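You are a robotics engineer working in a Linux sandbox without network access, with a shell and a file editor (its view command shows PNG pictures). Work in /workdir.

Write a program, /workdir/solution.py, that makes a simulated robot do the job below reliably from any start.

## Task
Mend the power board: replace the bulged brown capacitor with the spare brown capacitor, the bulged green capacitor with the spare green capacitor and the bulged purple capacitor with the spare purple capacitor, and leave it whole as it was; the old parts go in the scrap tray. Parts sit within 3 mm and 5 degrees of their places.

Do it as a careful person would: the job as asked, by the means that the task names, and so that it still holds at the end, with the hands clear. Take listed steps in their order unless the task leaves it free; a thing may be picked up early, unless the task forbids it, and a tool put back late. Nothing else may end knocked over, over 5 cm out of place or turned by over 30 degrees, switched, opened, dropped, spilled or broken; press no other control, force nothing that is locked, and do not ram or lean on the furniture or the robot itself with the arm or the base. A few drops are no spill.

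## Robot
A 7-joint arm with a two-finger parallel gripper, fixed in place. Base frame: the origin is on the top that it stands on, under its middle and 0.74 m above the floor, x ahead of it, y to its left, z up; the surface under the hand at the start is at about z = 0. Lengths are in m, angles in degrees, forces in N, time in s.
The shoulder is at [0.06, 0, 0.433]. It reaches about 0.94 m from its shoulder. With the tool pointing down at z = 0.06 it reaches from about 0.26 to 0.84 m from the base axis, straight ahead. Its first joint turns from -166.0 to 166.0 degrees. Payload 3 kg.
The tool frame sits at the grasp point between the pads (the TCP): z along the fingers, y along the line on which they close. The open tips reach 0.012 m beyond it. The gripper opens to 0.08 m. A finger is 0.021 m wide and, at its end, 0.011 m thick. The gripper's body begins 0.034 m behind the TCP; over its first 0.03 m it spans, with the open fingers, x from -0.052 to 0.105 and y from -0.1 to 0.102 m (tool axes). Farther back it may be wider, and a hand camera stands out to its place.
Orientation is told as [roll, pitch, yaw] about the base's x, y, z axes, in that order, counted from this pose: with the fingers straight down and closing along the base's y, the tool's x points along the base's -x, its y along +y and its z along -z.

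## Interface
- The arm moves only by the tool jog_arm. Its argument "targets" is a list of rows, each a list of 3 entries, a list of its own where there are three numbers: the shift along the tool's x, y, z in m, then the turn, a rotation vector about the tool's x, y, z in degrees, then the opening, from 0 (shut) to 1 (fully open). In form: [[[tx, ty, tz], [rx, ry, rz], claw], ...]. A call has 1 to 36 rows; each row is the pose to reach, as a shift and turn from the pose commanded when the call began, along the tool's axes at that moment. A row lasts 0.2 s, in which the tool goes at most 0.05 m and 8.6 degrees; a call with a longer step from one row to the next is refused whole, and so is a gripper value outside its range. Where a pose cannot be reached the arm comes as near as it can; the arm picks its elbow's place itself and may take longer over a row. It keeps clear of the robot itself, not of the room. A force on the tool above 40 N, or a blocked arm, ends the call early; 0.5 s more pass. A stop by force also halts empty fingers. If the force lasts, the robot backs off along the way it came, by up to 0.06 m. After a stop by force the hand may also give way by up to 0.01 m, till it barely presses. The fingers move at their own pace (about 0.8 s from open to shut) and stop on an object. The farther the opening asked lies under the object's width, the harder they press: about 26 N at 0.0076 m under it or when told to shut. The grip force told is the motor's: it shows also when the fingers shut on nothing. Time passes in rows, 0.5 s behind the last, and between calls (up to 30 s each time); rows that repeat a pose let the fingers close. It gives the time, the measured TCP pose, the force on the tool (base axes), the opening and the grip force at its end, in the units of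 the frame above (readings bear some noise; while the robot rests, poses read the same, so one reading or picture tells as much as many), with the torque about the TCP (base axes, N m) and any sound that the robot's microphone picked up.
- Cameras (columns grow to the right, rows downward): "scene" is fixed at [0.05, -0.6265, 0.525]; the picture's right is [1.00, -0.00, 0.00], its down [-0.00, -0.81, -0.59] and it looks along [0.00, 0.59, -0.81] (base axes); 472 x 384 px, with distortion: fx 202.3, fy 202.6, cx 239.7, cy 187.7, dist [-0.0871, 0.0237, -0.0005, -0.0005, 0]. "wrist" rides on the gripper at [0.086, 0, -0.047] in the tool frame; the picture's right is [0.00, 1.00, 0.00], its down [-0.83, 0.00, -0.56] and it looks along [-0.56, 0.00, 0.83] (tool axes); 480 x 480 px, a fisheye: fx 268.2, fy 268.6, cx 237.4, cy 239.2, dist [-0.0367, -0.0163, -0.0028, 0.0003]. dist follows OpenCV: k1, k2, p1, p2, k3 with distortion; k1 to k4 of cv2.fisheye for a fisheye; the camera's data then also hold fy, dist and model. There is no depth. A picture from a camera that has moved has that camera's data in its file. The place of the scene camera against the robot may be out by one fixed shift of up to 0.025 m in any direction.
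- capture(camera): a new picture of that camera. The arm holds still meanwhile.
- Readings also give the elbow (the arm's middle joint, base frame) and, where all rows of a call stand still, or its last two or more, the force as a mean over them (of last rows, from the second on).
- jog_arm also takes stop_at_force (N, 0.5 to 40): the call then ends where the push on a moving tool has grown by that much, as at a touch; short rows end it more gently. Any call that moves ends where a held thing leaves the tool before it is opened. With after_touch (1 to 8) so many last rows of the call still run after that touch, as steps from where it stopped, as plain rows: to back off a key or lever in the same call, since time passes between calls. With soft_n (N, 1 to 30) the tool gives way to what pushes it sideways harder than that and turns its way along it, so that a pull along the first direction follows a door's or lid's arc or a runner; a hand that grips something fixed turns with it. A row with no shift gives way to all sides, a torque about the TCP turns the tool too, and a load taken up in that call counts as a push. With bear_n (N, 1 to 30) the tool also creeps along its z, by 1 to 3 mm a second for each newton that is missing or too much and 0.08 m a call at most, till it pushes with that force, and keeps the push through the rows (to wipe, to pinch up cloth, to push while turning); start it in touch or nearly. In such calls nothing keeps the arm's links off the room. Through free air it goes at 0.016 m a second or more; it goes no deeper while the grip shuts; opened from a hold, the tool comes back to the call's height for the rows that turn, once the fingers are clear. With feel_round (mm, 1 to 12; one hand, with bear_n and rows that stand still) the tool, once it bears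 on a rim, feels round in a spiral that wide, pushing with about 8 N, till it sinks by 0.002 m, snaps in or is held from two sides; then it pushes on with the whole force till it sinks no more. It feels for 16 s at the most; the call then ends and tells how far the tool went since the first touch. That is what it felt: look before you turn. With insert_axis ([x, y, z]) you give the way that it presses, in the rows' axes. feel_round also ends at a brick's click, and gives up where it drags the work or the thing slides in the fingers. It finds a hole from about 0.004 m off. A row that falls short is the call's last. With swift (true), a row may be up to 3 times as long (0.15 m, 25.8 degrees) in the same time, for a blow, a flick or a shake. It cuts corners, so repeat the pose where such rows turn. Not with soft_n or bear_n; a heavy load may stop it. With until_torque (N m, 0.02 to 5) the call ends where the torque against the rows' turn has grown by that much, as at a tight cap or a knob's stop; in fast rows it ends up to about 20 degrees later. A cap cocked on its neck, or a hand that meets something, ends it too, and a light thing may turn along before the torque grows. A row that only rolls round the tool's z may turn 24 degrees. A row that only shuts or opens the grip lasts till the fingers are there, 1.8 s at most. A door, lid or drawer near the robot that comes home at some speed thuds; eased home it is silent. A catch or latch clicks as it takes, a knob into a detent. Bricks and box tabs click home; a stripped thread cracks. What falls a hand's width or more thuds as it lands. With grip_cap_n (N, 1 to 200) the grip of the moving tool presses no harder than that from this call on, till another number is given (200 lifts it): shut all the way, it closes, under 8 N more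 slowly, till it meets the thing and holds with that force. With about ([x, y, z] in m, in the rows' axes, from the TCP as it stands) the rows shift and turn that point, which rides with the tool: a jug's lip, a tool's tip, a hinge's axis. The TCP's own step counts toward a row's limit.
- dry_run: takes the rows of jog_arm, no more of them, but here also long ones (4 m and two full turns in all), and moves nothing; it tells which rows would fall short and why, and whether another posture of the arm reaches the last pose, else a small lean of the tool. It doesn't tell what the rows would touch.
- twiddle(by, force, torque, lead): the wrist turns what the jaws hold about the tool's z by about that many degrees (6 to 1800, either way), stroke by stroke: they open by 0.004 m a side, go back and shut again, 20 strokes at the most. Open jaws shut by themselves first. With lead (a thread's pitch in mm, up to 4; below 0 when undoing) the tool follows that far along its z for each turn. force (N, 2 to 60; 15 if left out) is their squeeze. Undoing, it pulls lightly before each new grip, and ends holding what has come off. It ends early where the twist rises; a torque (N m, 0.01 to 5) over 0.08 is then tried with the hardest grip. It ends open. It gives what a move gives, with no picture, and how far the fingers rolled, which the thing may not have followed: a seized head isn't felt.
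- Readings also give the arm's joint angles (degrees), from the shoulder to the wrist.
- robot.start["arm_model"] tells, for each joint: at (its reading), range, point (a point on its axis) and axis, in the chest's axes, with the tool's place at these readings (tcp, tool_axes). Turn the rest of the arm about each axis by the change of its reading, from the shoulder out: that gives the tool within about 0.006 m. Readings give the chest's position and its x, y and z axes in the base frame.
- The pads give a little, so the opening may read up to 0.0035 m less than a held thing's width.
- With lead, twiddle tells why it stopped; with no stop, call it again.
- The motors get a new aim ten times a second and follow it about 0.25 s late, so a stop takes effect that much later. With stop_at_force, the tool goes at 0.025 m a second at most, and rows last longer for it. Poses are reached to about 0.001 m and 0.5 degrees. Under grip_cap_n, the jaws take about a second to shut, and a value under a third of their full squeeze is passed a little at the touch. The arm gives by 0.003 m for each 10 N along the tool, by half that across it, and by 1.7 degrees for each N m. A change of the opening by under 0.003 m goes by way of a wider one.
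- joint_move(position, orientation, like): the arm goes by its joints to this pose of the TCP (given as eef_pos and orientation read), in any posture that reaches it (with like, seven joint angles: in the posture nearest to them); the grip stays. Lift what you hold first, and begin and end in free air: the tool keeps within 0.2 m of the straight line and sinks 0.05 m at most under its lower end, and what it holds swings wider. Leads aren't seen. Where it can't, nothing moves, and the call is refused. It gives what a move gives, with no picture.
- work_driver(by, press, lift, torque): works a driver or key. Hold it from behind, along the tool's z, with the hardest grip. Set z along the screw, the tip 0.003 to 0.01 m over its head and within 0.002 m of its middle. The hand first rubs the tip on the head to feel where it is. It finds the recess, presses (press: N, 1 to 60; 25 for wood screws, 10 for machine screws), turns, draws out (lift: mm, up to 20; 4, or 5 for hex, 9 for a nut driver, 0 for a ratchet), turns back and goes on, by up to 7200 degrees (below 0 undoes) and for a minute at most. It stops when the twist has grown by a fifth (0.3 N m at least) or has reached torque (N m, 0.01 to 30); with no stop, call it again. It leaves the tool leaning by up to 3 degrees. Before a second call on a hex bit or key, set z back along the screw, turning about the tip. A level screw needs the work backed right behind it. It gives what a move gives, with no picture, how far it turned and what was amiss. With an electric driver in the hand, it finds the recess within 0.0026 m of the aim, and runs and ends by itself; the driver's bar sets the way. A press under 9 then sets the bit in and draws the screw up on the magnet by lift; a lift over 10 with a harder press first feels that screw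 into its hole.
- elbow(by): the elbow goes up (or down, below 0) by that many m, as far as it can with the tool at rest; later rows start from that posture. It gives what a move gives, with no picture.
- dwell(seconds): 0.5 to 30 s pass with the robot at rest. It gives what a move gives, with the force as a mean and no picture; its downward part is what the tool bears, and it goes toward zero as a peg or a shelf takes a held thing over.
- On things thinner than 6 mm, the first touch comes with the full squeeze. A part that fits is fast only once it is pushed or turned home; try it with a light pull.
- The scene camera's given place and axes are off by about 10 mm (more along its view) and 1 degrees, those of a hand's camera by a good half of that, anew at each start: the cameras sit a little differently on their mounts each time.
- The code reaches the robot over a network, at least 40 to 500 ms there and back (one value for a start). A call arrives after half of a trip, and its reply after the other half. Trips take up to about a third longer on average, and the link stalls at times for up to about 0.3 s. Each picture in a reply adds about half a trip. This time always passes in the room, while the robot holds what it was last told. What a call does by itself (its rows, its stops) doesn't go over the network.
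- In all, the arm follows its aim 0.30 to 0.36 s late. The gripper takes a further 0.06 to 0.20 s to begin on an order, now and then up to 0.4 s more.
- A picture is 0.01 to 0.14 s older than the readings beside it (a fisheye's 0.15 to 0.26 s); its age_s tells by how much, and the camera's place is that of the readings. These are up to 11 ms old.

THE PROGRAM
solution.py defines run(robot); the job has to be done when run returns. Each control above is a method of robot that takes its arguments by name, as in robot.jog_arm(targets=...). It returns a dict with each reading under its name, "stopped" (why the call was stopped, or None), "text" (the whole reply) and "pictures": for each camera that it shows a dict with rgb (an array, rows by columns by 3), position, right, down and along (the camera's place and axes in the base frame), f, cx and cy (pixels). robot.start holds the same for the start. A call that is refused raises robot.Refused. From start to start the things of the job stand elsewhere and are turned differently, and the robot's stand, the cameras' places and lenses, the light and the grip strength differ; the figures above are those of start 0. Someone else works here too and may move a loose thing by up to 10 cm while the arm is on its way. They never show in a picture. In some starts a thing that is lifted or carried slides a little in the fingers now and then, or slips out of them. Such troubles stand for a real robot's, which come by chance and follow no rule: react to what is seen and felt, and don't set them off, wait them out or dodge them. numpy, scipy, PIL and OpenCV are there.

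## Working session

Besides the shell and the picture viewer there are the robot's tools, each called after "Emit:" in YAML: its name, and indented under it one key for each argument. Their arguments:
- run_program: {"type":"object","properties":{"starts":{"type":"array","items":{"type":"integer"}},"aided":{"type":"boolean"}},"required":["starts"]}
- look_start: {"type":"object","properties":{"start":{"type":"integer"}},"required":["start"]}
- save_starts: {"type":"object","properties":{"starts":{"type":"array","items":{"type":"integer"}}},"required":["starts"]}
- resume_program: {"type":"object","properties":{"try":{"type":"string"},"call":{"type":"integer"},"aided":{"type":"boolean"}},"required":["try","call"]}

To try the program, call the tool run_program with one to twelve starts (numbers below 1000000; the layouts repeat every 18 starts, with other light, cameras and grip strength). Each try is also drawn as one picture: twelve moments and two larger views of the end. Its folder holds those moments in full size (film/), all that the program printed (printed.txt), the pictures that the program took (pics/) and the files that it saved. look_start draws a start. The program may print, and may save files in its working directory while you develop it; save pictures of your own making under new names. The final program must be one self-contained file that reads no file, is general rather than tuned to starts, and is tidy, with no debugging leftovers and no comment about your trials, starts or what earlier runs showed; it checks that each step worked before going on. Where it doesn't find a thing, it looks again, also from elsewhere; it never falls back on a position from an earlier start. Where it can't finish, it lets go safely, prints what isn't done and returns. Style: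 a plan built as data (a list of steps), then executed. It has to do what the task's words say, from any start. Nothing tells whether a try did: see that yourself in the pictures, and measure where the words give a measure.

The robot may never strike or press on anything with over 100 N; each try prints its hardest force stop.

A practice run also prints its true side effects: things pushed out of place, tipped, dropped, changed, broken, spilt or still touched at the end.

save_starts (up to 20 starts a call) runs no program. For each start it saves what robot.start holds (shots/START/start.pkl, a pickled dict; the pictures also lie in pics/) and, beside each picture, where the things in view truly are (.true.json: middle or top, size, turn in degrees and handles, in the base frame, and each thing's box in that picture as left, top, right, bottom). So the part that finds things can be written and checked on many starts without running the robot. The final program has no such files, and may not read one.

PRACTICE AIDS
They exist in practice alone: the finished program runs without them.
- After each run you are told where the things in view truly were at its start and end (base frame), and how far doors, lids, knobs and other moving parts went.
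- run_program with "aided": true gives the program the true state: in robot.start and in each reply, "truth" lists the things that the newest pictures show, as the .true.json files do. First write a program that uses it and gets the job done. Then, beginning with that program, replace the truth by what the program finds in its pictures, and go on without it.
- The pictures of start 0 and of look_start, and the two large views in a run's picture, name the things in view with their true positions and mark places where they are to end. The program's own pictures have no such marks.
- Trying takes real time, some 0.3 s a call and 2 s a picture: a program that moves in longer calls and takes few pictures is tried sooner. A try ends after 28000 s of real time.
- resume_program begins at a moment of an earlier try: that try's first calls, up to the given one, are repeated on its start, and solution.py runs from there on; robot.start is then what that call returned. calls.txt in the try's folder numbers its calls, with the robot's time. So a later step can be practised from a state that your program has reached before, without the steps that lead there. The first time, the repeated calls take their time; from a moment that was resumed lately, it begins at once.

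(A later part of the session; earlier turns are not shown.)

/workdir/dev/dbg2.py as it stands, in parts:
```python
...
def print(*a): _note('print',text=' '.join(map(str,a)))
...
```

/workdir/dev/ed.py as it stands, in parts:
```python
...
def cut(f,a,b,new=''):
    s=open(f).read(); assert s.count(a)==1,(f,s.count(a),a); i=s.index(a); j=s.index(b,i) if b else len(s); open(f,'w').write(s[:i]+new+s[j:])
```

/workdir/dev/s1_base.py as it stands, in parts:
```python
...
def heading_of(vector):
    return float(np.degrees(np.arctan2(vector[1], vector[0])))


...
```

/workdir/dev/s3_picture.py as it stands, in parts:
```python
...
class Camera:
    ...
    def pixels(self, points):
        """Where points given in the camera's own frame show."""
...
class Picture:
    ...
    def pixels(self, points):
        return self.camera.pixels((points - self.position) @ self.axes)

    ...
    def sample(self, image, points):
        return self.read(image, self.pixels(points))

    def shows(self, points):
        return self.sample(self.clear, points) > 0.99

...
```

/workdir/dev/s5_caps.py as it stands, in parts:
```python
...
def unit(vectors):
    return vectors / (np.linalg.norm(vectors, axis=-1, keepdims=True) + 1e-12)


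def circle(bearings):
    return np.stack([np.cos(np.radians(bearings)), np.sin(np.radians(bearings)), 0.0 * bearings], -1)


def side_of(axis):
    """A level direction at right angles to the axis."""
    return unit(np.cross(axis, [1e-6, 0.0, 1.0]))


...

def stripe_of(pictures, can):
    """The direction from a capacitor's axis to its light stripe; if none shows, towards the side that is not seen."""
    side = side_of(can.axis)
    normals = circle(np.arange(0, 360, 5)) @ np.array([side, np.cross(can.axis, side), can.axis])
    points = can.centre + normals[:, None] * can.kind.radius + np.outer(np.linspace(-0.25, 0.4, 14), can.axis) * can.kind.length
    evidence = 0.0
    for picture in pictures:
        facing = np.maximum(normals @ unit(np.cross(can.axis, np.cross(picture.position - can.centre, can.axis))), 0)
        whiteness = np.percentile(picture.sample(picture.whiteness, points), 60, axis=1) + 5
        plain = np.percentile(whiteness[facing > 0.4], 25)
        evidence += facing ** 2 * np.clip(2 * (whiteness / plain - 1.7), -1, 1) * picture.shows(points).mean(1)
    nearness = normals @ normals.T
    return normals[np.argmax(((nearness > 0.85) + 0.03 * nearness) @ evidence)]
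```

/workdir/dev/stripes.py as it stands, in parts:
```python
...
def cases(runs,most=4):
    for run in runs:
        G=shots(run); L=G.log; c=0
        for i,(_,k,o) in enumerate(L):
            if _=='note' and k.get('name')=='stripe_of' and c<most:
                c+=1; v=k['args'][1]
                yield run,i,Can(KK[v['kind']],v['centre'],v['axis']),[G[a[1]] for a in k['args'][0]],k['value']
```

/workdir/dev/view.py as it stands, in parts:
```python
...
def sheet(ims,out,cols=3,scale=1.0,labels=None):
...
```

```bash
cd /workdir/dev && cat s2_motion.py s3_picture.py
```

```text
# --------------------------------------------------------------------------- the arm

FULL_OPENING = 0.08
FINGER_TIP = 0.012
FINGER_HALF_WIDTH = 0.0105
ROBOT_STAND = [
    Block(np.array([0.0, 0.05]), 0.0, (0.152, 0.177), 0.101),
    Block(np.array([0.02, 0.0]), 0.0, (0.115, 0.095), 0.24, rounding=0.07),
    Block(np.array([0.06, 0.0]), 0.0, (0.075, 0.075), 0.5, rounding=0.075),
]


def spheres(xs, ys, zs, radius):
    centres = lattice(xs, ys, zs).reshape(-1, 3)
    return np.column_stack([centres, np.full(len(centres), radius)])


HAND = np.vstack([
    spheres([-0.012, 0.012], np.linspace(-0.092, 0.092, 15), [-0.044], 0.012),
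    spheres([0.0], np.linspace(-0.074, 0.074, 7), [-0.072], 0.034),
    spheres([-0.037], [-0.015, 0.015], [-0.077, -0.1], 0.02),
    spheres([0.094], [0.0], [-0.057], 0.023),
    spheres([0.07], [0.0], [-0.082], 0.016),
    spheres([0.045], [0.0], [-0.1], 0.02),
    spheres([0.0], [0.0], [-0.125], 0.06),
    spheres([0.0], [0.0], [-0.18, -0.24], 0.07),
])


def fingers(opening):
    """Points on the two fingers, in the tool frame."""
    across = np.linspace(-FINGER_HALF_WIDTH, FINGER_HALF_WIDTH, 5)
    return np.vstack([spheres(across, side * (opening / 2 + np.array([0.0, 0.5, 1.0]) * thickness), [z], 0.0)
                      for z, thickness in ((FINGER_TIP, 0.011), (0.002, 0.0135), (-0.01, 0.02), (-0.024, 0.027))
                      for side in (-1, 1)])


class Kinematics:
    """The arm's geometry; every method works on many postures at once."""

    def __init__(self, start):
        model, chest, origin = start["arm_model"], np.array(start["chest axes"]).T, np.array(start["chest position"])
        self.reference = np.array(model["at"])
        self.low, self.high = np.array(model["range"]).T
        self.points = np.array(model["point"]) @ chest.T + origin
        self.axes = np.array(model["axis"]) @ chest.T
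        self.axes /= np.linalg.norm(self.axes, axis=1, keepdims=True)
        self.tcp = chest @ model["tcp"] + origin
        self.tool = Rotation.from_matrix(chest @ np.array(model["tool_axes"]).T).as_matrix()

    def forward(self, postures):
        """TCP, tool axes, joint points and joint axes."""
        rotation, shift = np.tile(np.eye(3), (len(postures), 1, 1)), np.zeros((len(postures), 3))
        points, axes = [], []
        for point, axis, angle in zip(self.points, self.axes, (postures - self.reference).T):
            points.append(rotation @ point + shift)
            axes.append(rotation @ axis)
            rotation = rotation @ turn_by(angle[:, None] * axis)
            shift = points[-1] - rotation @ point
        return rotation @ self.tcp + shift, rotation @ self.tool, np.stack(points, 1), np.stack(axes, 1)

    def pose(self, posture):
        tcp, tool = self.forward(posture[None])[:2]
        return tcp[0], tool[0]

    def solve(self, postures, pose, rounds, centring=0.0):
        """Bring the postures to the pose by least joint motion; also tell which of them got there."""
        for done in range(rounds + 1):
            tcp, tool, points, axes = self.forward(postures)
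            error = np.hstack([pose[0] - tcp, 0.2 * np.radians(turn_vector(pose[1] @ tool.transpose(0, 2, 1)))])
            if done == rounds:
                return postures, np.linalg.norm(error, axis=1) < 5e-4
            rates = np.concatenate([np.cross(axes, tcp[:, None] - points), 0.2 * axes], 2)
            inverse = rates @ np.linalg.inv(rates.transpose(0, 2, 1) @ rates + 2e-5 * np.eye(6))
            push = np.maximum(self.low + 20 - postures, 0) - np.maximum(postures - self.high + 20, 0)
            push = np.radians(push) * (centring if done < rounds - 4 else 0.0)
            error -= np.einsum("njk,nj->nk", rates, push)
            change = np.degrees(np.einsum("njk,nk->nj", inverse, error) + push)
            change *= 25 / np.maximum(np.abs(change).max(1, keepdims=True), 25)
            postures = np.clip(postures + change, self.low, self.high)

    def postures_for(self, pose, present):
        """A spread of postures that reach the pose."""
        bearing = heading_of(pose[0] - self.points[0])
        seeds = [[bearing - swivel, 25, swivel, 130, forearm, 25, hand]
                 for swivel in (-30, 0, 30) for forearm in range(-150, 151, 50) for hand in (-160, -80, 0, 80)]
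        postures, reached = self.solve(np.vstack([present, seeds]), pose, 24, centring=0.3)
        postures = postures[reached & (np.abs(postures[:, 2]) < 100)]
        return postures[np.unique(np.round(postures / 12), axis=0, return_index=True)[1]]

    def strain(self, postures):
        """How awkward each posture is: joints near their ends, the elbow low or to the side."""
        room = np.minimum(postures - self.low, self.high - postures)
        elbow = self.forward(postures)[2][:, 3]
        swivel = np.abs(postures[:, 2]) / 60 + np.maximum(0.55 - elbow[:, 2], 0) * 10
        return (np.maximum(1 - room / 20, 0) ** 2).sum(1) * 3 + swivel + np.where(room.min(1) < 2.5, np.inf, 0)

    def body(self, postures, carried):
        """Sphere centres and radii of the hand, of the tool-frame spheres `carried`, and of wrist and forearm."""
        tcp, tool, points, _ = self.forward(postures)
        riding = np.vstack([HAND, carried])
        share = np.linspace(0, 1, 5)[:, None]
        forearm = points[:, None, 4] * (1 - share) + points[:, None, 3] * share
        centres = np.concatenate([tcp[:, None] + riding[:, :3] @ tool.transpose(0, 2, 1), forearm], 1)
        return centres, np.concatenate([riding[:, 3], [0.09, 0.09, 0.075, 0.075, 0.09]])


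class Arm:
    """Moves the robot.  `bench.distance(points)` tells how far points are from what stands about."""

    def __init__(self, robot, bench):
        self.robot, self.bench = robot, bench
        self.kinematics = Kinematics(robot.start)
        self.random = np.random.default_rng(0)
        self.load = np.zeros((0, 4))
        self.read(robot.start)
        self.jaws = min(self.opening, FULL_OPENING)

    def read(self, reply, aim=None):
        """Take in a reply.  Rows count from the aim; after a stop that is where the tool is."""
        self.position, self.axes = np.array(reply["eef_pos"]), axes_from_angles(reply["orientation"])
        self.posture, self.opening = np.array(reply["joint angles"]), reply["opening"]
        self.force = np.array(reply.get("mean force", reply["contact_force"]))
        self.stopped, self.heard = bool(reply["stopped"]), str(reply.get("heard") or "")
        self.aim = self.pose if aim is None or self.stopped or np.linalg.norm(aim[0] - self.position) > 0.004 else aim

    @property
    def pose(self):
        return self.position, self.axes

    # ---- planning

    def gaps(self, postures, opening=None):
        """Least distance to anything for each posture: of hand and arm, and of the fingers with their load."""
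        carried = np.vstack([fingers(self.opening if opening is None else opening), self.load])
        centres, radii = self.kinematics.body(postures, carried)
        gap = self.bench.distance(centres) - radii
        for block in ROBOT_STAND:
            gap[:, :-3] = np.minimum(gap[:, :-3], block.distance(centres[:, :-3]) - radii[:-3])
        front = np.zeros(len(radii), bool)
        front[len(HAND):len(HAND) + len(carried)] = True
        return gap[:, ~front].min(1), gap[:, front].min(1)

    def options(self, way, opening=None, margin=0.004):
        """Postures, with their costs and best first, from which the tool can be jogged along a list of poses."""
        starts = self.kinematics.postures_for(way[0], self.posture)
        if not len(starts):
            return []
        postures, worst = starts, self.kinematics.strain(starts)
        body, front = self.gaps(starts, opening)
        worst[front < 0.006] = np.inf
        for start, end in zip(way, way[1:]):
            for pose in between(start, end, 0.015):
                postures, reached = self.kinematics.solve(postures, pose, 3)
                worst = np.maximum(worst, np.where(reached, self.kinematics.strain(postures), np.inf))
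                body = np.minimum(body, self.gaps(postures, opening)[0])
        cost = worst + np.abs(starts - self.posture).max(1) / 150 + np.maximum(1 - body / 0.025, 0) * 2
        cost[body < margin] = np.inf
        return [(cost[k], starts[k]) for k in np.argsort(cost) if np.isfinite(cost[k])]

    def route_gap(self, route):
        """The least clearance along straight joint motions, with less asked close to the two ends."""
        postures = np.vstack([np.linspace(a, b, int(np.abs(b - a).max() / 3) + 2) for a, b in zip(route, route[1:])])
        gap = np.minimum(*self.gaps(postures))
        from_start, from_end = (np.abs(postures - end).max(1) for end in (route[0], route[-1]))
        wanted = np.minimum(0.02, np.minimum(0.7 * gap[0] + from_start * 3e-4, 0.7 * gap[-1] + from_end * 3e-4))
        return (gap - wanted + 1e-3).min()

    def raised(self, posture, rise):
        position, axes = self.kinematics.pose(posture)
        outward = level(heading_of(position)) * rise * self.random.uniform(0, 0.6)
        return self.kinematics.solve(posture[None], (position + rise * UP + outward, axes), 8)[0][0]

    def route_to(self, goal, direct):
        routes = [[self.posture, goal]] if direct else []
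        for rise in np.linspace(0.03, 0.3, 12):
            first, last = self.raised(self.posture, rise), self.raised(goal, rise)
            middle = self.raised((first + last) / 2 + self.random.normal(0, rise * 40, 7), rise / 2)
            routes += [[self.posture, self.raised((self.posture + goal) / 2, rise), goal],
                       [self.posture, first, last, goal], [self.posture, first, middle, last, goal]]
        if len(self.load):
            routes.sort(key=self.overhang)
        return next((route for route in routes if self.route_gap(route) > 0), None)

    def overhang(self, route):
        """How far a route takes the load out over the floor."""
        postures = np.vstack([np.linspace(a, b, 12) for a, b in zip(route, route[1:])])
        return max(self.bench.table.distance_in_plan(self.kinematics.forward(postures)[0]).max(), 0.0)

    # ---- moving

    def travel(self, goal, pose):
        """Go through free air to the posture that holds the pose; tell whether the arm got there."""
        for attempt in range(3):
            route = self.route_to(goal, direct=attempt == 0)
            if route is None:
                return False
            stops = [stop for a, b in zip(route, route[1:])
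                     for stop in np.linspace(a, b, int(np.abs(b - a).max() / 70) + 2)[1:]]
            for stop in stops:
                aim = pose if stop is stops[-1] else self.kinematics.pose(stop)
                try:
                    self.read(self.robot.joint_move(position=aim[0].tolist(), like=stop.tolist(),
                                                    orientation=angles_from_axes(aim[1]).tolist()), aim)
                except self.robot.Refused:
                    break
                if self.stopped:
                    raise Setback("the arm was stopped on its way")
                if stop is not stops[-1] and np.abs(self.posture - stop).max() > 10:
                    break
            else:
                return True
        return False

    def rows(self, poses):
        origin, frame = self.aim
        return [[(frame.T @ (position - origin)).tolist(), turn_vector(frame.T @ axes).tolist(),
                 self.jaws / FULL_OPENING] for position, axes in poses]

    def shortfall(self, poses):
        """Why the tool would not get along these poses; empty if it would."""
        return str(self.robot.dry_run(targets=self.rows(poses)).get("would fall short") or "")

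    def can_hold(self, pose):
        """Whether some posture holds the tool at the pose, clear of the robot itself."""
        shortfall = self.shortfall([pose])
        return not shortfall or "another posture" in shortfall

    def reach(self, ways, opening=None, margin=0.004):
        """Go to the start of the best of several (penalty, list of poses); return that one's index."""
        ranked = sorted((cost + penalty, index, rank, posture) for index, (penalty, way) in enumerate(ways)
                        for rank, (cost, posture) in enumerate(self.options(way, opening, margin)[:3]))
        held = lru_cache(lambda index: self.can_hold(ways[index][1][-1]))
        for _, index, _, posture in islice((entry for entry in ranked if held(entry[1])), 8):
            way = ways[index][1]
            if self.travel(posture, way[0]) and (len(way) == 1 or not self.shortfall(way[1:])):
                return index
        raise NoWay("the arm finds no clear way there")

    def jog(self, position, axes=None, step=0.03, **options):
        """Move the tool straight to a pose; tell whether it got there unhindered."""
        goal = (np.asarray(position, float), self.aim[1] if axes is None else axes)
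        while True:
            poses = between(self.aim, goal, step)
            self.read(self.robot.jog_arm(targets=self.rows(poses[:36]), **options), poses[:36][-1])
            if self.stopped or len(poses) <= 36:
                return not self.stopped and np.linalg.norm(self.position - goal[0]) < 0.005

    def set_jaws(self, opening, **options):
        self.jaws = min(opening, FULL_OPENING)
        self.read(self.robot.jog_arm(targets=self.rows([self.aim]), **options), self.aim)

    def bear_down(self, force, **options):
        """Push along the tool with this force."""
        self.read(self.robot.jog_arm(targets=self.rows([self.aim] * 3), bear_n=force, **options))

    def rest(self):
        self.read(self.robot.dwell(seconds=0.5), self.aim)


# --------------------------------------------------------------------------- pictures

MAT_COLOUR = np.array([70.0, 97.0, 113.0])
SHADES = {  # the ranges of the red tint, of the blue tint and of brightness
    "mat": ((-0.45, -0.18), (0.04, 0.28), (12, 400)),
    "board": ((0.1, 0.75), (-4.0, -0.48), (30, 400)),
    "glare": ((0.02, 0.3), (-0.5, -0.12), (150, 400)),
    "foam": ((0.2, 0.52), (-0.06, 0.2), (70, 400)),
    "tray": ((0.55, 4.0), (-0.45, 0.2), (25, 400)),
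    "paper": ((-0.12, 0.12), (-0.25, 0.06), (60, 400)),
    "metal": ((-0.15, 0.13), (-0.13, 0.15), (30, 400)),
    "brown": ((0.06, 0.62), (-0.35, 0.07), (8, 135)),
    "green": ((-2.0, -0.2), (-1.0, -0.1), (10, 400)),
    "purple": ((0.0, 1.0), (0.35, 2.0), (12, 400)),
}


def tint_of(colours):
    """Red and blue against green, on a log scale: what stays the same in light and shade."""
    logs = np.log(np.maximum(colours, 0) + 2.0)
    return logs[..., [0, 2]] - logs[..., 1:2]


class Camera:
    """A camera's lens, its colour cast and its pose on what carries it."""

    def __init__(self, data, carrier=(np.zeros(3), np.eye(3))):
        self.focal, self.middle = np.array([data["f"], data["fy"]]), np.array([data["cx"], data["cy"]])
        self.distortion, self.fisheye = np.array(data["dist"], float), data["model"] == "fisheye"
        axes = Rotation.from_matrix(np.column_stack([data["right"], data["down"], data["along"]])).as_matrix()
        self.offset, self.axes = carrier[1].T @ (data["position"] - carrier[0]), carrier[1].T @ axes
        self.gain = None

    def pixels(self, points):
        """Where points given in the camera's own frame show."""
        sideways = np.hypot(points[..., 0], points[..., 1]) + 1e-12
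        angle = np.arctan2(sideways, points[..., 2])
        if self.fisheye:
            radius = angle * np.polyval([*self.distortion[::-1], 1], np.minimum(angle, 1.3) ** 2)
        else:
            plain = np.tan(np.minimum(angle, 1.4))
            radius = plain * np.polyval([*self.distortion[[1, 0]], 1], np.minimum(plain, 1.7) ** 2)
        return points[..., :2] * (radius / sideways)[..., None] * self.focal + self.middle

    def rays(self, pixels):
        """The directions, in the camera's own frame, that pixels look along."""
        angles = np.linspace(0, 1.25, 400)
        radii = (self.pixels(np.column_stack([np.sin(angles), 0 * angles, np.cos(angles)])) - self.middle)[:, 0]
        flat = (pixels - self.middle) / self.focal
        radius = np.linalg.norm(flat, axis=-1, keepdims=True) + 1e-12
        angle = np.interp(radius, radii / self.focal[0], angles)
        return np.concatenate([flat / radius * np.sin(angle), np.cos(angle)], -1)

    def balance(self, rgb):
        """Take out the colour cast, as told by the mat (the bluest large thing) in the camera's first picture."""
        if self.gain is None:
            smooth = cv2.blur(rgb, (5, 5))
            tint = tint_of(smooth[smooth[..., 1] > 30])
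            blueness = tint[:, 1] - tint[:, 0]
            mat = tint[blueness > np.percentile(blueness, 97) - 0.15]
            red, blue = np.exp(tint_of(MAT_COLOUR) - np.median(mat, axis=0))
            self.gain = np.array([red, 1, blue], np.float32)
        return rgb * self.gain


class Picture:
    """A picture, with the tool's pose and the opening of the jaws if it is the hand camera's."""

    def __init__(self, rgb, camera, carrier=(np.zeros(3), np.eye(3)), opening=None):
        self.camera, self.carrier = camera, carrier
        self.rgb = camera.balance(np.asarray(rgb, np.float32))
        self.smooth = cv2.GaussianBlur(self.rgb, (0, 0), 0.7)
        self.tint = tint_of(self.smooth).astype(np.float32)
        self.light, self.whiteness = self.smooth.max(-1), self.smooth.min(-1)
        self.grid = lattice(np.arange(rgb.shape[0]), np.arange(rgb.shape[1]))[..., ::-1]
        self.clear = np.ones(rgb.shape[:2], bool) if opening is None else self.beside_hand(opening)

    def beside_hand(self, opening):
        """The pixels that neither the rim of the lens nor the hand takes."""
        hidden = (np.linalg.norm(self.grid - self.camera.middle, axis=-1) > 1.0 * self.camera.focal[0]).astype(np.uint8)
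        finger = fingers(opening)[:, :3]
        for side in (-1, 1):
            for depth in (0.01, 0.0, -0.02):
                part = finger[(finger[:, 1] * side > 0) & (np.abs(finger[:, 2] - depth + 0.002) < 0.0125)]
                cv2.fillConvexPoly(hidden, cv2.convexHull(self.pixels_on_tool(part).astype(np.int32)), 1)
        front = self.pixels_on_tool(spheres([0.018], np.linspace(-0.11, 0.11, 21), [-0.031], 0)[:, :3])
        cv2.fillPoly(hidden, [np.vstack([front, [[1000, 1000], [-500, 1000]]]).astype(np.int32)], 1)
        return cv2.dilate(hidden, np.ones((9, 9), np.uint8)) == 0

    @property
    def position(self):
        return self.carrier[0] + self.carrier[1] @ self.camera.offset

    @property
    def axes(self):
        return self.carrier[1] @ self.camera.axes

    def pixels(self, points):
        return self.camera.pixels((points - self.position) @ self.axes)

    def pixels_on_tool(self, points):
        return self.camera.pixels((points - self.camera.offset) @ self.camera.axes)

    def on_plane(self, pixels, z):
        """The points at height z that the pixels show; far away for those that look too level."""
        rays = self.camera.rays(pixels) @ self.axes.T
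        return self.position + rays * (z - self.position[2]) / np.minimum(rays[..., 2:], -1e-3)

    @staticmethod
    def read(image, pixels):
        """The values of an image at any pixel positions; 0 outside it."""
        flat = pixels.reshape(-1, 2).astype(np.float32)
        rows = np.pad(flat, ((0, -len(flat) % 1000), (0, 0))).reshape(-1, 1000, 2)
        values = cv2.remap(np.asarray(image, np.float32), rows, None, cv2.INTER_LINEAR)
        return values.reshape((-1,) + image.shape[2:])[:len(flat)].reshape(pixels.shape[:-1] + image.shape[2:])

    def sample(self, image, points):
        return self.read(image, self.pixels(points))

    def shows(self, points):
        return self.sample(self.clear, points) > 0.99

    @lru_cache(maxsize=100)
    def mask(self, *shades):
        """The pixels that have one of these shades."""
        values = np.dstack([self.tint, self.light])
        inside = [cv2.inRange(values, *np.array(SHADES[shade], float).T) > 0 for shade in shades]
        return np.any(inside, axis=0) & self.clear
```

```bash
cd /workdir/dev && cat s4_find.py s6_hand.py
```

```text
# --------------------------------------------------------------------------- finding the large things

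@dataclass(frozen=True)
class Slab:
    """A thing with a level, oblong top.  Its rim shows best in the given mix of red, green and blue."""
    shade: str
    half: tuple
    top: float
    mix: tuple
    glossy: bool = False


BOARD = Slab("board", (0.0998, 0.0698), 0.0298, (1, 0, -1), glossy=True)
FOAM = Slab("foam", (0.065, 0.03), 0.013, (1, 0, 0))
TRAY = Slab("tray", (0.075, 0.055), 0.028, (1, -1, 0))
MAT = Slab("mat", (0.9, 0.33), 0.0, (-1, 0, 1))
LEAFLET_HALF, LEAFLET_HEIGHT = (0.21, 0.097), 0.265
CELL = 0.003


def plan_view(pictures, shade, points):
    """For each point, how many pictures show it in that shade, and how many show it at all."""
    matching, showing = np.zeros((2,) + points.shape[:-1])
    for picture in pictures:
        pixels = picture.pixels(points)
        matching += picture.read(picture.mask(shade), pixels)
        showing += picture.read(picture.clear, pixels)
    return matching, showing


def rim_of(block, sides=((0, 1), (0, -1), (1, 1), (1, -1)), count=30):
    """Points along the sides (axis, sign) of a block's top, and the directions that lead out there."""
    outward = np.repeat([np.eye(3)[axis] * sign for axis, sign in sides], count, axis=0)
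    along = np.cross(UP, outward) * np.tile(np.linspace(-0.9, 0.9, count), len(sides))[:, None]
    return block.world((outward + along) * [*block.half, 0]), outward @ turn("z", block.heading).T


def rim_hits(picture, slab, points, outward, reach):
    """Search across the expected rim for the true one: its pixels, their normals, and which were found."""
    pixels = picture.pixels(points)
    normals = (picture.pixels(points + 1e-3 * np.cross(UP, outward)) - pixels)[:, ::-1] * [1, -1]
    normals *= np.sign((normals * (picture.pixels(points + 1e-3 * outward) - pixels)).sum(1))[:, None]
    normals /= np.linalg.norm(normals, axis=1, keepdims=True) + 1e-12
    steps = np.arange(-reach - 2, reach + 2.01, 0.25)
    lines = pixels[:, None] + normals[:, None] * steps[:, None]

    def beside(image, shift):
        return picture.read(image, lines + shift * normals[:, None])

    contrast = picture.rgb @ np.array(slab.mix, np.float32)
    inside = picture.mask(slab.shade, "glare") if slab.glossy else picture.mask(slab.shade)
    fall = beside(contrast, -1) - beside(contrast, 1)
    fitting = (beside(inside, -3) > 0.5) & (beside(inside, 3.5) < 0.5) & (beside(picture.clear, 5) > 0.99)
    best = np.argmax(fall * fitting * (np.abs(steps) <= reach), axis=1)[:, None]
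    peak = np.take_along_axis(fall * fitting, best, 1)
    weight = np.maximum(fall - peak / 2, 0) * (np.abs(steps - steps[best]) <= 2) + 1e-9
    return pixels + normals * np.average(steps * np.ones_like(weight), 1, weight)[:, None], normals, peak[:, 0] > 10


def fit_rim(pictures, slab, block, reaches=(8, 3), calibrate=False, **rim):
    """Shift and turn a block onto the rim in the pictures, and with `calibrate` the camera on the hand too.

    Returns the block and, for each picture and side, how many points of the rim agree with it."""
    camera = pictures[0].camera
    offset, axes = camera.offset, camera.axes

    def placed(change):
        if calibrate:
            camera.offset, camera.axes = offset + change[4:7] / 1000, axes @ turn_by(change[7:] / 4)
        return replace(block, centre=block.centre[:2] + change[:2] / 1000, heading=block.heading + change[2] / 2)

    def misses(change):
        points = rim_of(placed(change), **rim)[0]
        return np.array([(((picture.pixels(points) - pixels) * normals).sum(1) + np.tanh(change[3])) * found
                         for picture, (pixels, normals, found) in zip(pictures, hits)])

    change = np.zeros(10 if calibrate else 4)
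    restraint = np.array([0.02, 0.02, 0.02, 1.5] + [0.03] * 6)[:len(change)]
    for reach in reaches:
        hits = [rim_hits(picture, slab, *rim_of(placed(change), **rim), reach) for picture in pictures]
        change = least_squares(lambda x: np.append(misses(x), x * restraint), change,
                               loss="soft_l1" if reach > 3 else "cauchy", f_scale=max(reach / 8, 0.3)).x
    agree = (np.abs(misses(change)) < 1) & np.array([found for _, _, found in hits])
    return placed(change), agree.reshape(len(pictures), -1, rim.get("count", 30)).sum(2)


def find_slab(pictures, slab):
    """The slab as a block, from the picture that shows it whole and best; None if none does."""
    found = []
    for picture in pictures:
        mask = cv2.morphologyEx(picture.mask(slab.shade).astype(np.uint8), cv2.MORPH_CLOSE, np.ones((3, 3)))
        mask = cv2.morphologyEx(mask, cv2.MORPH_OPEN, np.ones((3, 3)))
        for contour in cv2.findContours(mask, cv2.RETR_EXTERNAL, cv2.CHAIN_APPROX_NONE)[0]:
            outline = picture.on_plane(contour[:, 0].astype(float), slab.top)[:, :2].astype(np.float32)
            centre, size, heading = cv2.minAreaRect(outline)
            misfit = np.abs(np.sort(size)[::-1] / 2 / slab.half - 1).max()
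            if misfit < 0.2 and cv2.contourArea(outline) > 0.7 * size[0] * size[1]:
                block = Block(np.array(centre), heading + 90 * (size[0] < size[1]), slab.half, slab.top)
                points, outward = rim_of(block)
                around = (points + 0.035 * outward) * [1, 1, 0]
                if picture.sample(picture.mask("mat"), around).mean() > 0.3:
                    block, agree = fit_rim([picture], slab, block)
                    found.append((agree.sum() - 200 * misfit, block))
    return max(found, key=lambda entry: entry[0])[1] if found else None


def find_table(pictures):
    """The table as a block whose -y side is the front edge: the longest straight border of the mat."""
    span = np.arange(-1.2, 1.2, 2 * CELL)
    points = lattice(span, span, [0.0])[:, :, 0]
    matching, showing = plan_view(pictures, "mat", points)
    parts, count = ndimage.label(ndimage.binary_opening(matching > 0.5, iterations=3))
    if not count:
        return None
    sizes = np.bincount(parts.ravel())[1:]
    mat = np.isin(parts, 1 + np.flatnonzero(sizes > 0.15 * sizes.max()))
    border = points[mat & ndimage.binary_dilation(~mat & (showing > 0.5)) & ndimage.binary_erosion(showing > 0.5)]
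    lines = []
    for heading in np.arange(0, 360, 0.5):
        depth = border @ level(heading + 90)
        edge = np.percentile(depth, 2)
        lines.append(((np.abs(depth - edge - 0.004) < 0.008).sum() * (abs(edge) < 0.4), heading, edge))
    _, heading, edge = max(lines)
    along = np.sign((points[mat] @ level(heading)).mean()) * (MAT.half[0] - 0.2)
    return Block(level(heading) * along + level(heading + 90) * (edge + MAT.half[1]), heading, MAT.half, 0.0)


def table_cells(table):
    return table.world(lattice(*(np.arange(-half, half, CELL) for half in table.half), [0.0])[:, :, 0])


def find_leaflet(pictures, table):
    """The leaflet's footprint, from the long line on which its paper meets the mat."""
    cells = table_cells(table)
    (mat, showing), (paper, _) = plan_view(pictures, "mat", cells), plan_view(pictures, "paper", cells)
    contrast = ((paper - mat) / np.maximum(showing, 1)).astype(np.float32)
    window = lattice(*[np.arange(-75, 76) * CELL] * 2)
    best = (0.3, None)
    for twist in np.arange(-30, 30.1, 1.5):
        along, behind = np.moveaxis(window @ turn("z", twist)[:2, :2], -1, 0)
        kernel = np.sign(behind) * (np.abs(behind) < 0.012) * (np.abs(along) < LEAFLET_HALF[0])
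        score = cv2.filter2D(contrast, -1, kernel / np.abs(kernel).sum(), borderType=cv2.BORDER_CONSTANT)
        if score.max() > best[0]:
            heading, foot = table.heading + twist, cells[np.unravel_index(score.argmax(), score.shape)]
            best = (score.max(), Block(foot + level(heading + 90) * LEAFLET_HALF[1], heading, LEAFLET_HALF, LEAFLET_HEIGHT))
    return best[1]


# --------------------------------------------------------------------------- tops, stripes and holes

@dataclass
class Grip:
    """How a capacitor stands in the fingers, in the tool frame: the middle of its top, its lean about the line
    on which they close, and the bearing of its stripe."""
    kind: Kind
    top: np.ndarray
    lean: float = 0.0
    roll: float = 0.0
    measured: bool = False

    @property
    def axes(self):
        """Its own axes: x towards the stripe, z from the legs to the top."""
        return turn("y", self.lean) @ turn("z", self.roll) @ np.diag([1.0, -1.0, -1.0])

    def points(self, local):
        return self.top + local @ self.axes.T

    def tool_pose(self, foot, stripe):
        """The tool's pose that stands the body on `foot` with the stripe towards that heading."""
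        axes = turn("z", stripe) @ self.axes.T
        return foot + self.kind.length * UP - axes @ self.top, axes


def step_across(picture, image, pixels):
    """How an image's values fall from a pixel inside a curve, which runs round its middle, to one outside."""
    normals = unit(np.gradient(pixels, axis=0)[:, ::-1] * [1, -1])
    normals *= np.sign((normals * (pixels - pixels.mean(0))).sum())
    return picture.read(image, pixels - normals) - picture.read(image, pixels + normals)


def lid_contrast(picture, pixels):
    """How clearly a metal top ends at this closed curve, from 0 to about 1."""
    whiteness = picture.whiteness
    inside = picture.read(whiteness, (pixels + pixels.mean(0)) / 2).mean()
    return np.sqrt(np.maximum(step_across(picture, whiteness, pixels), 0) / (inside + 25)).mean()


def foot_contrast(picture, pixels):
    """How clearly the colour changes across this arc, from 0 to about 1."""
    change = np.linalg.norm(step_across(picture, np.sqrt(picture.smooth + 5), pixels), axis=1)
    return np.sqrt(change / 5).mean()


def best_of(score, grid, step):
    """The values that score best: the best of a grid, then polished."""
    start = np.array(max(grid, key=score), float)
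    simplex = start + step * np.eye(len(start) + 1, len(start))
    return minimize(lambda values: -score(values), start, method="Nelder-Mead",
                    options=dict(initial_simplex=simplex, xatol=0.02, fatol=1e-4)).x


def locate_grip(pictures, expected):
    """The place and lean of a held capacitor from the rims of its top and foot, and how clear its top is.

    One camera tells no depth, so the top is taken to have slid along the fingers only."""
    kind = expected.kind
    lid = circle(np.arange(30, 331, 10)) * kind.radius * LID
    foot = circle(np.arange(-55, 56, 5) + expected.roll) * (kind.radius - FOOT_ROUNDING) - kind.length * UP

    def moved(values):
        return replace(expected, top=expected.top + np.array([0, *values[:2]]) / 1000, lean=expected.lean + values[3])

    def contrast(measure, rim, values):
        points = moved(values).points(rim)
        return np.mean([measure(picture, picture.pixels_on_tool(points)) for picture in pictures])

    def clarity(values):
        return contrast(lid_contrast, lid * (1 + values[2] / 20), values)

    def top_score(values):
        return clarity(values) - 0.012 * np.sqrt(1 + (np.array(values) / [1.0, 2.0, 1.0, 2.0]) ** 2).sum()

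    def whole_score(values):
        return top_score(values) + 0.5 * contrast(foot_contrast, foot, values)

    first = best_of(top_score, lattice([0], np.arange(-10, 14, 0.5), [0], [0]).reshape(-1, 4), 0.7)
    values = best_of(whole_score, [[*first[:3], lean] for lean in np.arange(-25, 25.1, 1)], 0.7)
    return moved(values), clarity(values)


def cross_match(picture, grip, shift):
    """How well the dark lines on a held top agree with a cross at 45 degrees to the stripe (-1 to 1)."""
    radius = grip.kind.radius * LID
    middle, *arms = picture.pixels_on_tool(grip.points(np.vstack([np.zeros(3), circle(np.array([45, 135])) * radius])))
    arms = np.array(arms) - middle
    corner = np.round(middle).astype(int) - 25
    pixels = picture.grid[corner[1]:corner[1] + 51, corner[0]:corner[0] + 51].reshape(-1, 2)
    weights = np.clip((0.8 - np.linalg.norm((pixels - middle) @ np.linalg.inv(arms), axis=1)) / 0.15, 0, 1)
    pixels, weights = pixels[weights > 0], weights[weights > 0]
    gaps = (pixels - middle - shift) @ unit(arms[:, ::-1] * [1, -1]).T
    lines = np.exp(-gaps ** 2 / 1.6).max(1)
    x, y = ((pixels - middle) / 20).T
    shading = np.column_stack([x * 0 + 1, x, y, x * x, x * y, y * y]) * weights[:, None]
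    both = np.column_stack([lines, -picture.rgb[pixels[:, 1], pixels[:, 0]].sum(1)]) * weights[:, None]
    both -= shading @ np.linalg.lstsq(shading, both, rcond=None)[0]
    return float(unit(both[:, 0]) @ unit(both[:, 1]))


def find_roll(pictures, grip):
    """The grip with its stripe's bearing made exact by the cross on the top, and how well the cross shows."""
    def score(values):
        turned = replace(grip, roll=grip.roll + values[0])
        return np.mean([cross_match(picture, turned, np.array(values[1:]) / 5) for picture in pictures])

    values = best_of(score, lattice(np.arange(-42, 43, 6), [0], [-5, 0, 5]).reshape(-1, 3), 2.0)
    return replace(grip, roll=grip.roll + values[0]), score(values)


def lid_at(picture, kind, top):
    """For a capacitor that should stand with its top here: how far off the top shows and how clearly."""
    rim = circle(np.arange(0, 360, 10)) * kind.radius * LID

    def score(shift):
        return lid_contrast(picture, picture.pixels(top + np.append(shift, 0) / 1000 + rim))

    shift = best_of(score, lattice(*[np.arange(-6, 6.1, 1)] * 2).reshape(-1, 2), 0.5)
    return np.linalg.norm(shift) / 1000, score(shift)


def top_tint(pictures, kind, top):
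    """The tint of a capacitor's top: grey on a sound one, rust red on a bulged one."""
    disc = top + circle(np.arange(0, 360, 30)) * np.array([0.15, 0.3, 0.45])[:, None, None] * kind.radius
    tints = [picture.sample(picture.tint, disc).mean((0, 1)) for picture in pictures if picture.shows(disc).all()]
    return np.median(tints, axis=0) if tints else np.full(2, np.nan)


def find_holes(picture, middle, heading, pitch):
    """The middle of a pair of holes near where it should be, and how dark they are (0 to about 1)."""
    red = np.log(picture.smooth[..., 0] + 10)
    darkness = cv2.GaussianBlur(cv2.morphologyEx(red, cv2.MORPH_BLACKHAT, np.ones((13, 13))), (0, 0), 1.2)
    places = middle + lattice(*[np.arange(-25, 26) * 1e-4] * 2, [0.0]).reshape(-1, 3)
    holes = places + level(heading) * pitch / 2 * np.array([-1, 1])[:, None, None]
    scores = np.sqrt(picture.sample(darkness, holes).prod(0)) * picture.shows(holes).all(0)
    return places[scores.argmax()], scores.max()
```

```bash
cd /workdir/dev && cat stripes.py data.py dbg2.py tr.py grips.py ed.py; ls ../runs | tail -20
```

```text
from grips import *
def cases(runs,most=4):
    for run in runs:
        G=shots(run); L=G.log; c=0
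        for i,(_,k,o) in enumerate(L):
            if _=='note' and k.get('name')=='stripe_of' and c<most:
                c+=1; v=k['args'][1]
                yield run,i,Can(KK[v['kind']],v['centre'],v['axis']),[G[a[1]] for a in k['args'][0]],k['value']
import glob,pickle,os
exec(''.join(open(f'/workdir/dev/{f}').read() for f in sorted(os.listdir('/workdir/dev')) if f[0]=='s' and f[1].isdigit() and f.endswith('.py')))
from view import sheet,log
np.set_printoptions(precision=3,suppress=True,linewidth=170)
def pose_of(o): return np.array(o['eef_pos']),axes_from_angles(o['orientation'])
class D:
    def __init__(s,n=None,run=None):
        L=log(run or (f'018_start{n}' if n<2 else f'019_start{n}' if n<10 else f'020_start{n}')+'/'); s.L=L; st=s.start=L[0][2]
        s.cam=Camera(st['pictures']['wrist'],pose_of(st)); s.scam=Camera(st['pictures']['scene']); s.scene=Picture(st['pictures']['scene']['rgb'],s.scam)
        s.P={}; s.all=[]; last=st
        for i,(c,k,o) in enumerate(L):
            if c=='T': s.T=o; s.th=k['th']
            elif c=='capture' and 'wrist' in o['pictures']:
                p=Picture(o['pictures']['wrist']['rgb'],s.cam,pose_of(last),last['opening']); p.i=i; p.truth={t['name']:t for t in o.get('truth') or []}; p.raw=o['pictures']['wrist']['rgb']; s.P.setdefault(k.get('name'),[]).append(p); s.all.append(p)
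            elif isinstance(o,dict) and 'eef_pos' in o: last=o
def u8(x): return np.clip(x,0,255).astype(np.uint8)
def calibrated(n):
    import pickle
    f=f'/workdir/v/cal{n}.pkl'; d=D(n); S=d.P['survey'][:3]
    if os.path.exists(f): d.cam.offset,d.cam.axes,B=pickle.load(open(f,'rb')); B={k:Block(**v) for k,v in B.items()}
    else:
        b=fit_rim(d.P['board']+S[:2],BOARD,find_slab(S,BOARD),(16,8,3,3),True)[0]; t=fit_rim(S,MAT,find_table(S),(8,3),sides=((1,-1),),count=120)[0]
        B=dict(board=b,table=t,foam=find_slab(S,FOAM),tray=find_slab(S,TRAY),leaflet=find_leaflet(S,t))
        pickle.dump((d.cam.offset,d.cam.axes,{k:v.__dict__ for k,v in B.items()}),open(f,'wb'))
    d.B=B; return d
def bench_of(d):
    b=Bench(); B=d.B; b.table=B['table']; b.leaflet=B['leaflet']; bd=B['board']
    b.slabs={BOARD:replace(bd,heading=bd.heading+180*(abs(wrap(bd.heading-d.T['dead power board']['yaw']))>90)),FOAM:B['foam'],TRAY:B['tray']}; b.ceiling=None
    for k in KINDS:
        t=d.T[f'spare {k.colour} capacitor']; ax=UP if t['tilt']<45 else level(t['yaw']+90); b.loose[k]=Can(k,np.array(t['centre'])+ax*0.003,ax)
    return b
class Fake:
    def __init__(s,d): s.start=d.start
def shots(run):
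    """pictures of a job run by log index"""
    L=log(run); st=L[0][2]; P={}
    for i,(n,k,o) in enumerate(L):
        if n=='capture' and 'pose' in k:
            cam=Camera(st['pictures']['wrist']); cam.offset,cam.axes,cam.gain=k['offset'],k['axes'],k['gain']
            P[i]=(o,cam,k)
    class G:
        ids=list(P); log=L
        def __getitem__(s,i):
            o,cam,k=P[i]; p=Picture(o['pictures']['wrist']['rgb'],cam,k['pose'],k['opening']); p.truth={t['name']:t for t in o.get('truth') or []}; p.i=i; return p
    return G()
import pickle as _pk, traceback as _tb, builtins as _bi
_LOG=[]; _ST={}
def _note(tag,**k): _LOG.append(('note',dict(tag=tag,**k),None))
def print(*a): _note('print',text=' '.join(map(str,a)))
class Rec:
    def __init__(s, r): s.r=r; s.start=r.start; s.Refused=r.Refused; _LOG.append(('start',{},r.start)); s.n=0
    def __getattr__(s, n):
        def f(**k):
            s.n+=1
            try: o=getattr(s.r,n)(**k)
            except s.r.Refused as e:
                _LOG.append((n,dict(k,call=s.n),'REFUSED '+str(e))); raise
            _LOG.append((n,dict(k,call=s.n),o)); return o
        return f
def _plain(x):
    if isinstance(x,Kind): return x.colour
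    if isinstance(x,Slab): return x.shade
    if isinstance(x,Picture): return ('picture',getattr(x,'index',None))
    if isinstance(x,(Can,Grip,Block)): return {k:_plain(v) for k,v in x.__dict__.items()}
    if isinstance(x,(list,tuple)): return [_plain(v) for v in x[:8]]
    if isinstance(x,(int,float,str,np.ndarray,np.generic,type(None))): return x
    return type(x).__name__
def _wrap(f,name,enter=False):
    def g(*a,**k):
        if enter: _note('enter',name=name,args=_plain(a[1:]))
        r=f(*a,**k)
        if not enter: _note('result',name=name,args=_plain(a),value=_plain(r))
        return r
    return g
for _n in 'fit_can locate_grip find_roll lid_at find_holes right_way_round find_slab stripe_of'.split(): globals()[_n]=_wrap(globals()[_n],_n)
for _n in [m for m in 'pick_up lay_at_edge take_by_top stand_in_foam plug push_in put_down recover nudge'.split() if hasattr(Job,m)]: setattr(Job,_n,_wrap(getattr(Job,_n),_n,True))
for _n in 'inspect survey find_again find_stripe'.split(): setattr(Eyes,_n,_wrap(getattr(Eyes,_n),_n,True))
for _s in PLAN: _s[1][:]=[_wrap(f,f.__name__,True) for f in _s[1]]
_pic=Eyes.picture
def _picture(self):
    p=_pic(self); p.index=len(_LOG)-1; _LOG[-1][1].update(offset=self.camera.offset,axes=self.camera.axes,pose=p.carrier,opening=self.arm.opening,gain=self.camera.gain); return p
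Eyes.picture=_picture
_run=run
def run(robot):
    import time; t0=time.process_time()
    try: _run(Rec(robot))
    except Exception: print('CRASH',_tb.format_exc())
    finally:
        _pk.dump(_LOG,open('log.pkl','wb')); T=[k['text'] for n,k,o in _LOG if n=='note' and k['tag']=='print']
        _bi.print(sum(t.startswith('Done') for t in T),'of',len(PLAN),'cpu',round(time.process_time()-t0),[t for t in T if not t.startswith('Done')])
"""trace RUN [from] [to] : compact listing of a run's log"""
import sys,numpy as np
from view import log
np.set_printoptions(precision=1,suppress=True,linewidth=200)
def f(x):
    if isinstance(x,dict):
        if 'top' in x and 'roll' in x: return f"grip({x['top']*1000} l{x['lean']:.1f} r{x['roll']:.1f})"
        if 'axis' in x: return f"can({x['kind']} {x['centre']*1000} {'U' if abs(x['axis'][2])>.85 else round(np.degrees(np.arctan2(x['axis'][1],x['axis'][0])))})"
        if 'half' in x: return f"block({x['centre']*1000} {x['heading']:.1f})"
    if isinstance(x,np.ndarray): return str(x*1000 if x.shape==(3,) else x.shape)
    if isinstance(x,(list,tuple)): return '('+' '.join(map(f,x))+')'
    if isinstance(x,(float,np.floating)): return f'{x:.3g}'
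    return str(x)
def trace(run,a=0,b=10**9,moves=True):
    L=log(run)
    for i,(n,k,o) in enumerate(L):
        if not a<=i<=b: continue
        if n=='note':
            if k['tag']=='print': print(i,'>>>',k['text'])
            elif k['tag']=='enter': print(i,'==',k['name'],f(k['args'])[:80])
            elif k['name'] not in('right_way_round',): print(i,'   ',k['name'],f(k['value']))
        elif isinstance(o,str): print(i,n,o[:150])
        elif n=='capture': 
            if moves: print(i,'  capture')
        elif n=='dry_run':
            if o.get('would fall short'): print(i,'  dry:',o['text'][:150])
        elif n!='start' and n!='dwell' and (moves or o['stopped'] and 'as was asked' not in o['stopped'] or o.get('heard')):
            print(i,f"  c{k['call']} t{o['t']:.0f}",n[:5],{a:b for a,b in k.items() if a in('stop_at_force','bear_n','feel_round')} or '',np.array(o['eef_pos'])*1000,np.round(o['orientation']).astype(int),'F',np.array(o['contact_force']),f"op{o['opening']*1000:.1f}",o.get('heard') or '',(o['stopped'] or '')[:70])
if __name__=='__main__':
    A=[x for x in sys.argv[1:] if x!='-q']; trace(A[0],*map(int,A[1:]),moves='-q' not in sys.argv) if len(A)>1 else trace(A[0],moves='-q' not in sys.argv)
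from data import *
def samples(runs):
    for run in runs:
        G=shots(run); L=G.log; last=None; pics=[]
        for i,(n,k,o) in enumerate(L):
            if n=='note' and k.get('name')=='find_roll':
                ids=[a[1] for a in k['args'][0]]; g=k['value'][0]; e=L[i-1][1]['args'][1]
                p=G[ids[-1]]; t=p.truth.get(f"spare {g['kind']} capacitor")
                yield run,i,p,t,g,e
KK=dict(brown=BROWN,green=GREEN,purple=PURPLE)
def true_roll(p,t):
    s=level(t['yaw']+180)@p.carrier[1]; return heading_of(s)
def holds(runs):
    """groups of samples of one grasp, with the true roll from the upright ones"""
    out=[]
    for s in samples(runs):
        run,i,p,t,g,e=s
        if not e['measured']: out.append([])
        out[-1].append(s)
    for H in out:
        up=[true_roll(s[2],s[3]) for s in H if s[3] and s[3]['tilt']<20]
        yield H,(up[0] if up else None)
def sub(f,a,b):
    s=open(f).read(); assert s.count(a)==1,(f,s.count(a),a); open(f,'w').write(s.replace(a,b))
def cut(f,a,b,new=''):
    s=open(f).read(); assert s.count(a)==1,(f,s.count(a),a); i=s.index(a); j=s.index(b,i) if b else len(s); open(f,'w').write(s[:i]+new+s[j:])
020_start12
020_start13
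020_start14
020_start15
020_start16
020_start17
021_start8
022_start0
022_start1
022_start2
022_start3
022_start4
022_start8
023_start2
024_start0
024_start1
024_start2
024_start3
024_start4
024_start5
```

```bash
cd /workdir/dev && cat > t.py <<'EOF'
from ed import *
cut('s5_caps.py','def stripe_of(',None,'''def stripe_evidence(pictures, can):
    """Directions all round a capacitor's axis, and for each how much it looks like the middle of the grey stripe."""
    side = side_of(can.axis)
    normals = circle(np.arange(0, 360, 5)) @ np.array([side, np.cross(can.axis, side), can.axis])
    along = np.outer(np.linspace(-0.2, 0.4, 13) * can.kind.length, can.axis)
    points = can.centre + normals[:, None] * can.kind.radius + along
    chroma = np.array([np.median(np.linalg.norm(picture.sample(picture.tint, points), axis=-1), axis=1)
                       for picture in pictures])
    weights = np.array([np.maximum(unit(picture.position - points.mean(1)) @ normals.T - 0.35, 0).diagonal()
                        * picture.shows(points).mean(1) for picture in pictures])
    sleeve = np.percentile(chroma[weights > 0], 75) if weights.any() else 1.0
    greyness = (weights * np.clip((0.42 - chroma / sleeve) / 0.15, -1, 1)).sum(0)
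    nearness = normals @ normals.T
    return normals, ((nearness > 0.85) + 0.03 * nearness) @ greyness


def stripe_of(pictures, can):
    """The direction from a capacitor's axis to its stripe; if none shows, towards the side that is not seen."""
    normals, evidence = stripe_evidence(pictures, can)
    return normals[evidence.argmax()]


''')
EOF
python t.py; cat > t.py <<'EOF'
from stripes import *
ims=[]
for run,i,can,pics,v in cases([f'024_start{n}' for n in (0,1,3,4)]):
    N,e=stripe_evidence(pics,can); side=side_of(can.axis); B=np.array([side,np.cross(can.axis,side),can.axis])
    print(run,i,can.kind.colour,'U' if can.standing else 'L',len(pics),'old',round(heading_of(B@v)%360),'new',e.argmax()*5,round(e.max(),2),'min',round(e.min(),2))
EOF
python t.py; cat view.py
```

```text
024_start0 169 brown L 2 old 185 new 190 3.7 min -9.65
024_start0 300 green L 2 old 215 new 215 6.68 min -9.49
024_start0 486 purple L 2 old 90 new 170 1.7 min -9.89
024_start0 657 purple L 2 old 165 new 170 1.61 min -9.95
024_start1 172 brown L 2 old 185 new 185 3.3 min -9.58
024_start1 302 green L 2 old 205 new 205 5.82 min -9.67
024_start3 198 brown L 2 old 265 new 90 0.43 min -9.42
024_start3 331 green L 2 old 185 new 190 3.74 min -9.67
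024_start3 519 purple L 2 old 90 new 170 1.95 min -9.78
024_start3 661 purple L 2 old 85 new 170 1.95 min -9.75
024_start4 179 brown L 2 old 180 new 180 2.94 min -9.62
024_start4 312 green L 2 old 190 new 190 3.69 min -9.78
024_start4 499 purple L 2 old 95 new 165 1.55 min -9.87
024_start4 641 purple L 2 old 95 new 170 1.57 min -9.97
import pickle,cv2,numpy as np,sys
def load(run): return pickle.load(open(f'/workdir/runs/{run}/shots.pkl','rb'))
def sheet(ims,out,cols=3,scale=1.0,labels=None):
    H=max(i.shape[0] for i in ims); W=max(i.shape[1] for i in ims); L=[]
    for k,i in enumerate(ims):
        c=np.zeros((H,W,3),np.uint8); i=i if i.ndim==3 else np.dstack([i]*3); c[:i.shape[0],:i.shape[1]]=i[:,:,::-1]
        if scale!=1: c=cv2.resize(c,None,fx=scale,fy=scale,interpolation=cv2.INTER_CUBIC if scale>1 else cv2.INTER_AREA)
        if labels: cv2.putText(c,str(labels[k]),(4,16),0,0.5,(0,255,255),1)
        L.append(c)
    while len(L)%cols: L.append(np.zeros_like(L[0]))
    cv2.imwrite(out,np.vstack([np.hstack(L[i:i+cols]) for i in range(0,len(L),cols)]))
def ray(pic,uv):
    K=np.array([[pic['f'],0,pic['cx']],[0,pic['fy'],pic['cy']],[0,0,1]]); uv=np.array(uv,float).reshape(-1,1,2)
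    n=(cv2.fisheye.undistortPoints(uv,K,np.array(pic['dist'],float)) if pic['model']=='fisheye' else cv2.undistortPoints(uv,K,np.array(pic['dist'],float))).reshape(-1,2)
    return n[:,:1]*pic['right']+n[:,1:]*pic['down']+pic['along']
def onz(pic,uv,z):
    d=ray(pic,uv); return pic['position']+d*((z-pic['position'][2])/d[:,2:])
def log(run):
    import glob
    return pickle.load(open((glob.glob(f'/workdir/runs/{run}/log.pkl')+glob.glob(f'/workdir/runs/{run}*/log.pkl'))[0],'rb'))
def pics(run,cam=None):
    return [(i,p['rgb']) for i,(n,k,o) in enumerate(log(run)) if n=='capture' for c,p in o['pictures'].items() if cam in (None,c)]
```

```bash
cd /workdir/dev && cat > t.py <<'EOF'
from stripes import *
ims=[];lab=[]
for run,i,can,pics,v in cases([f'024_start{n}' for n in (0,3,4)],3):
    N,e=stripe_evidence(pics,can)
    for p in pics:
        c=np.round(p.pixels(can.centre)).astype(int); im=u8(p.rgb*1.3)[max(c[1]-50,0):c[1]+50,c[0]-50:c[0]+50].copy()
        im=cv2.resize(im,None,fx=2.4,fy=2.4,interpolation=cv2.INTER_CUBIC)
        q=(p.pixels(can.centre+N[e.argmax()]*can.kind.radius)-[c[0]-50,max(c[1]-50,0)])*2.4
        cv2.circle(im,tuple(int(x) for x in q),3,(255,0,0),1)
        ims.append(im); lab.append(f'{run[-1]} {i} {e.argmax()*5}')
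sheet(ims,'../v/a.png',6,1,lab)
d=D(3); print({k:len(v) for k,v in d.P.items()})
EOF
python t.py
```

```text
{'survey': 4, 'board': 5, 'brown': 2, 'green': 2, 'purple': 2, 'foam': 1, 'tray': 1}
```

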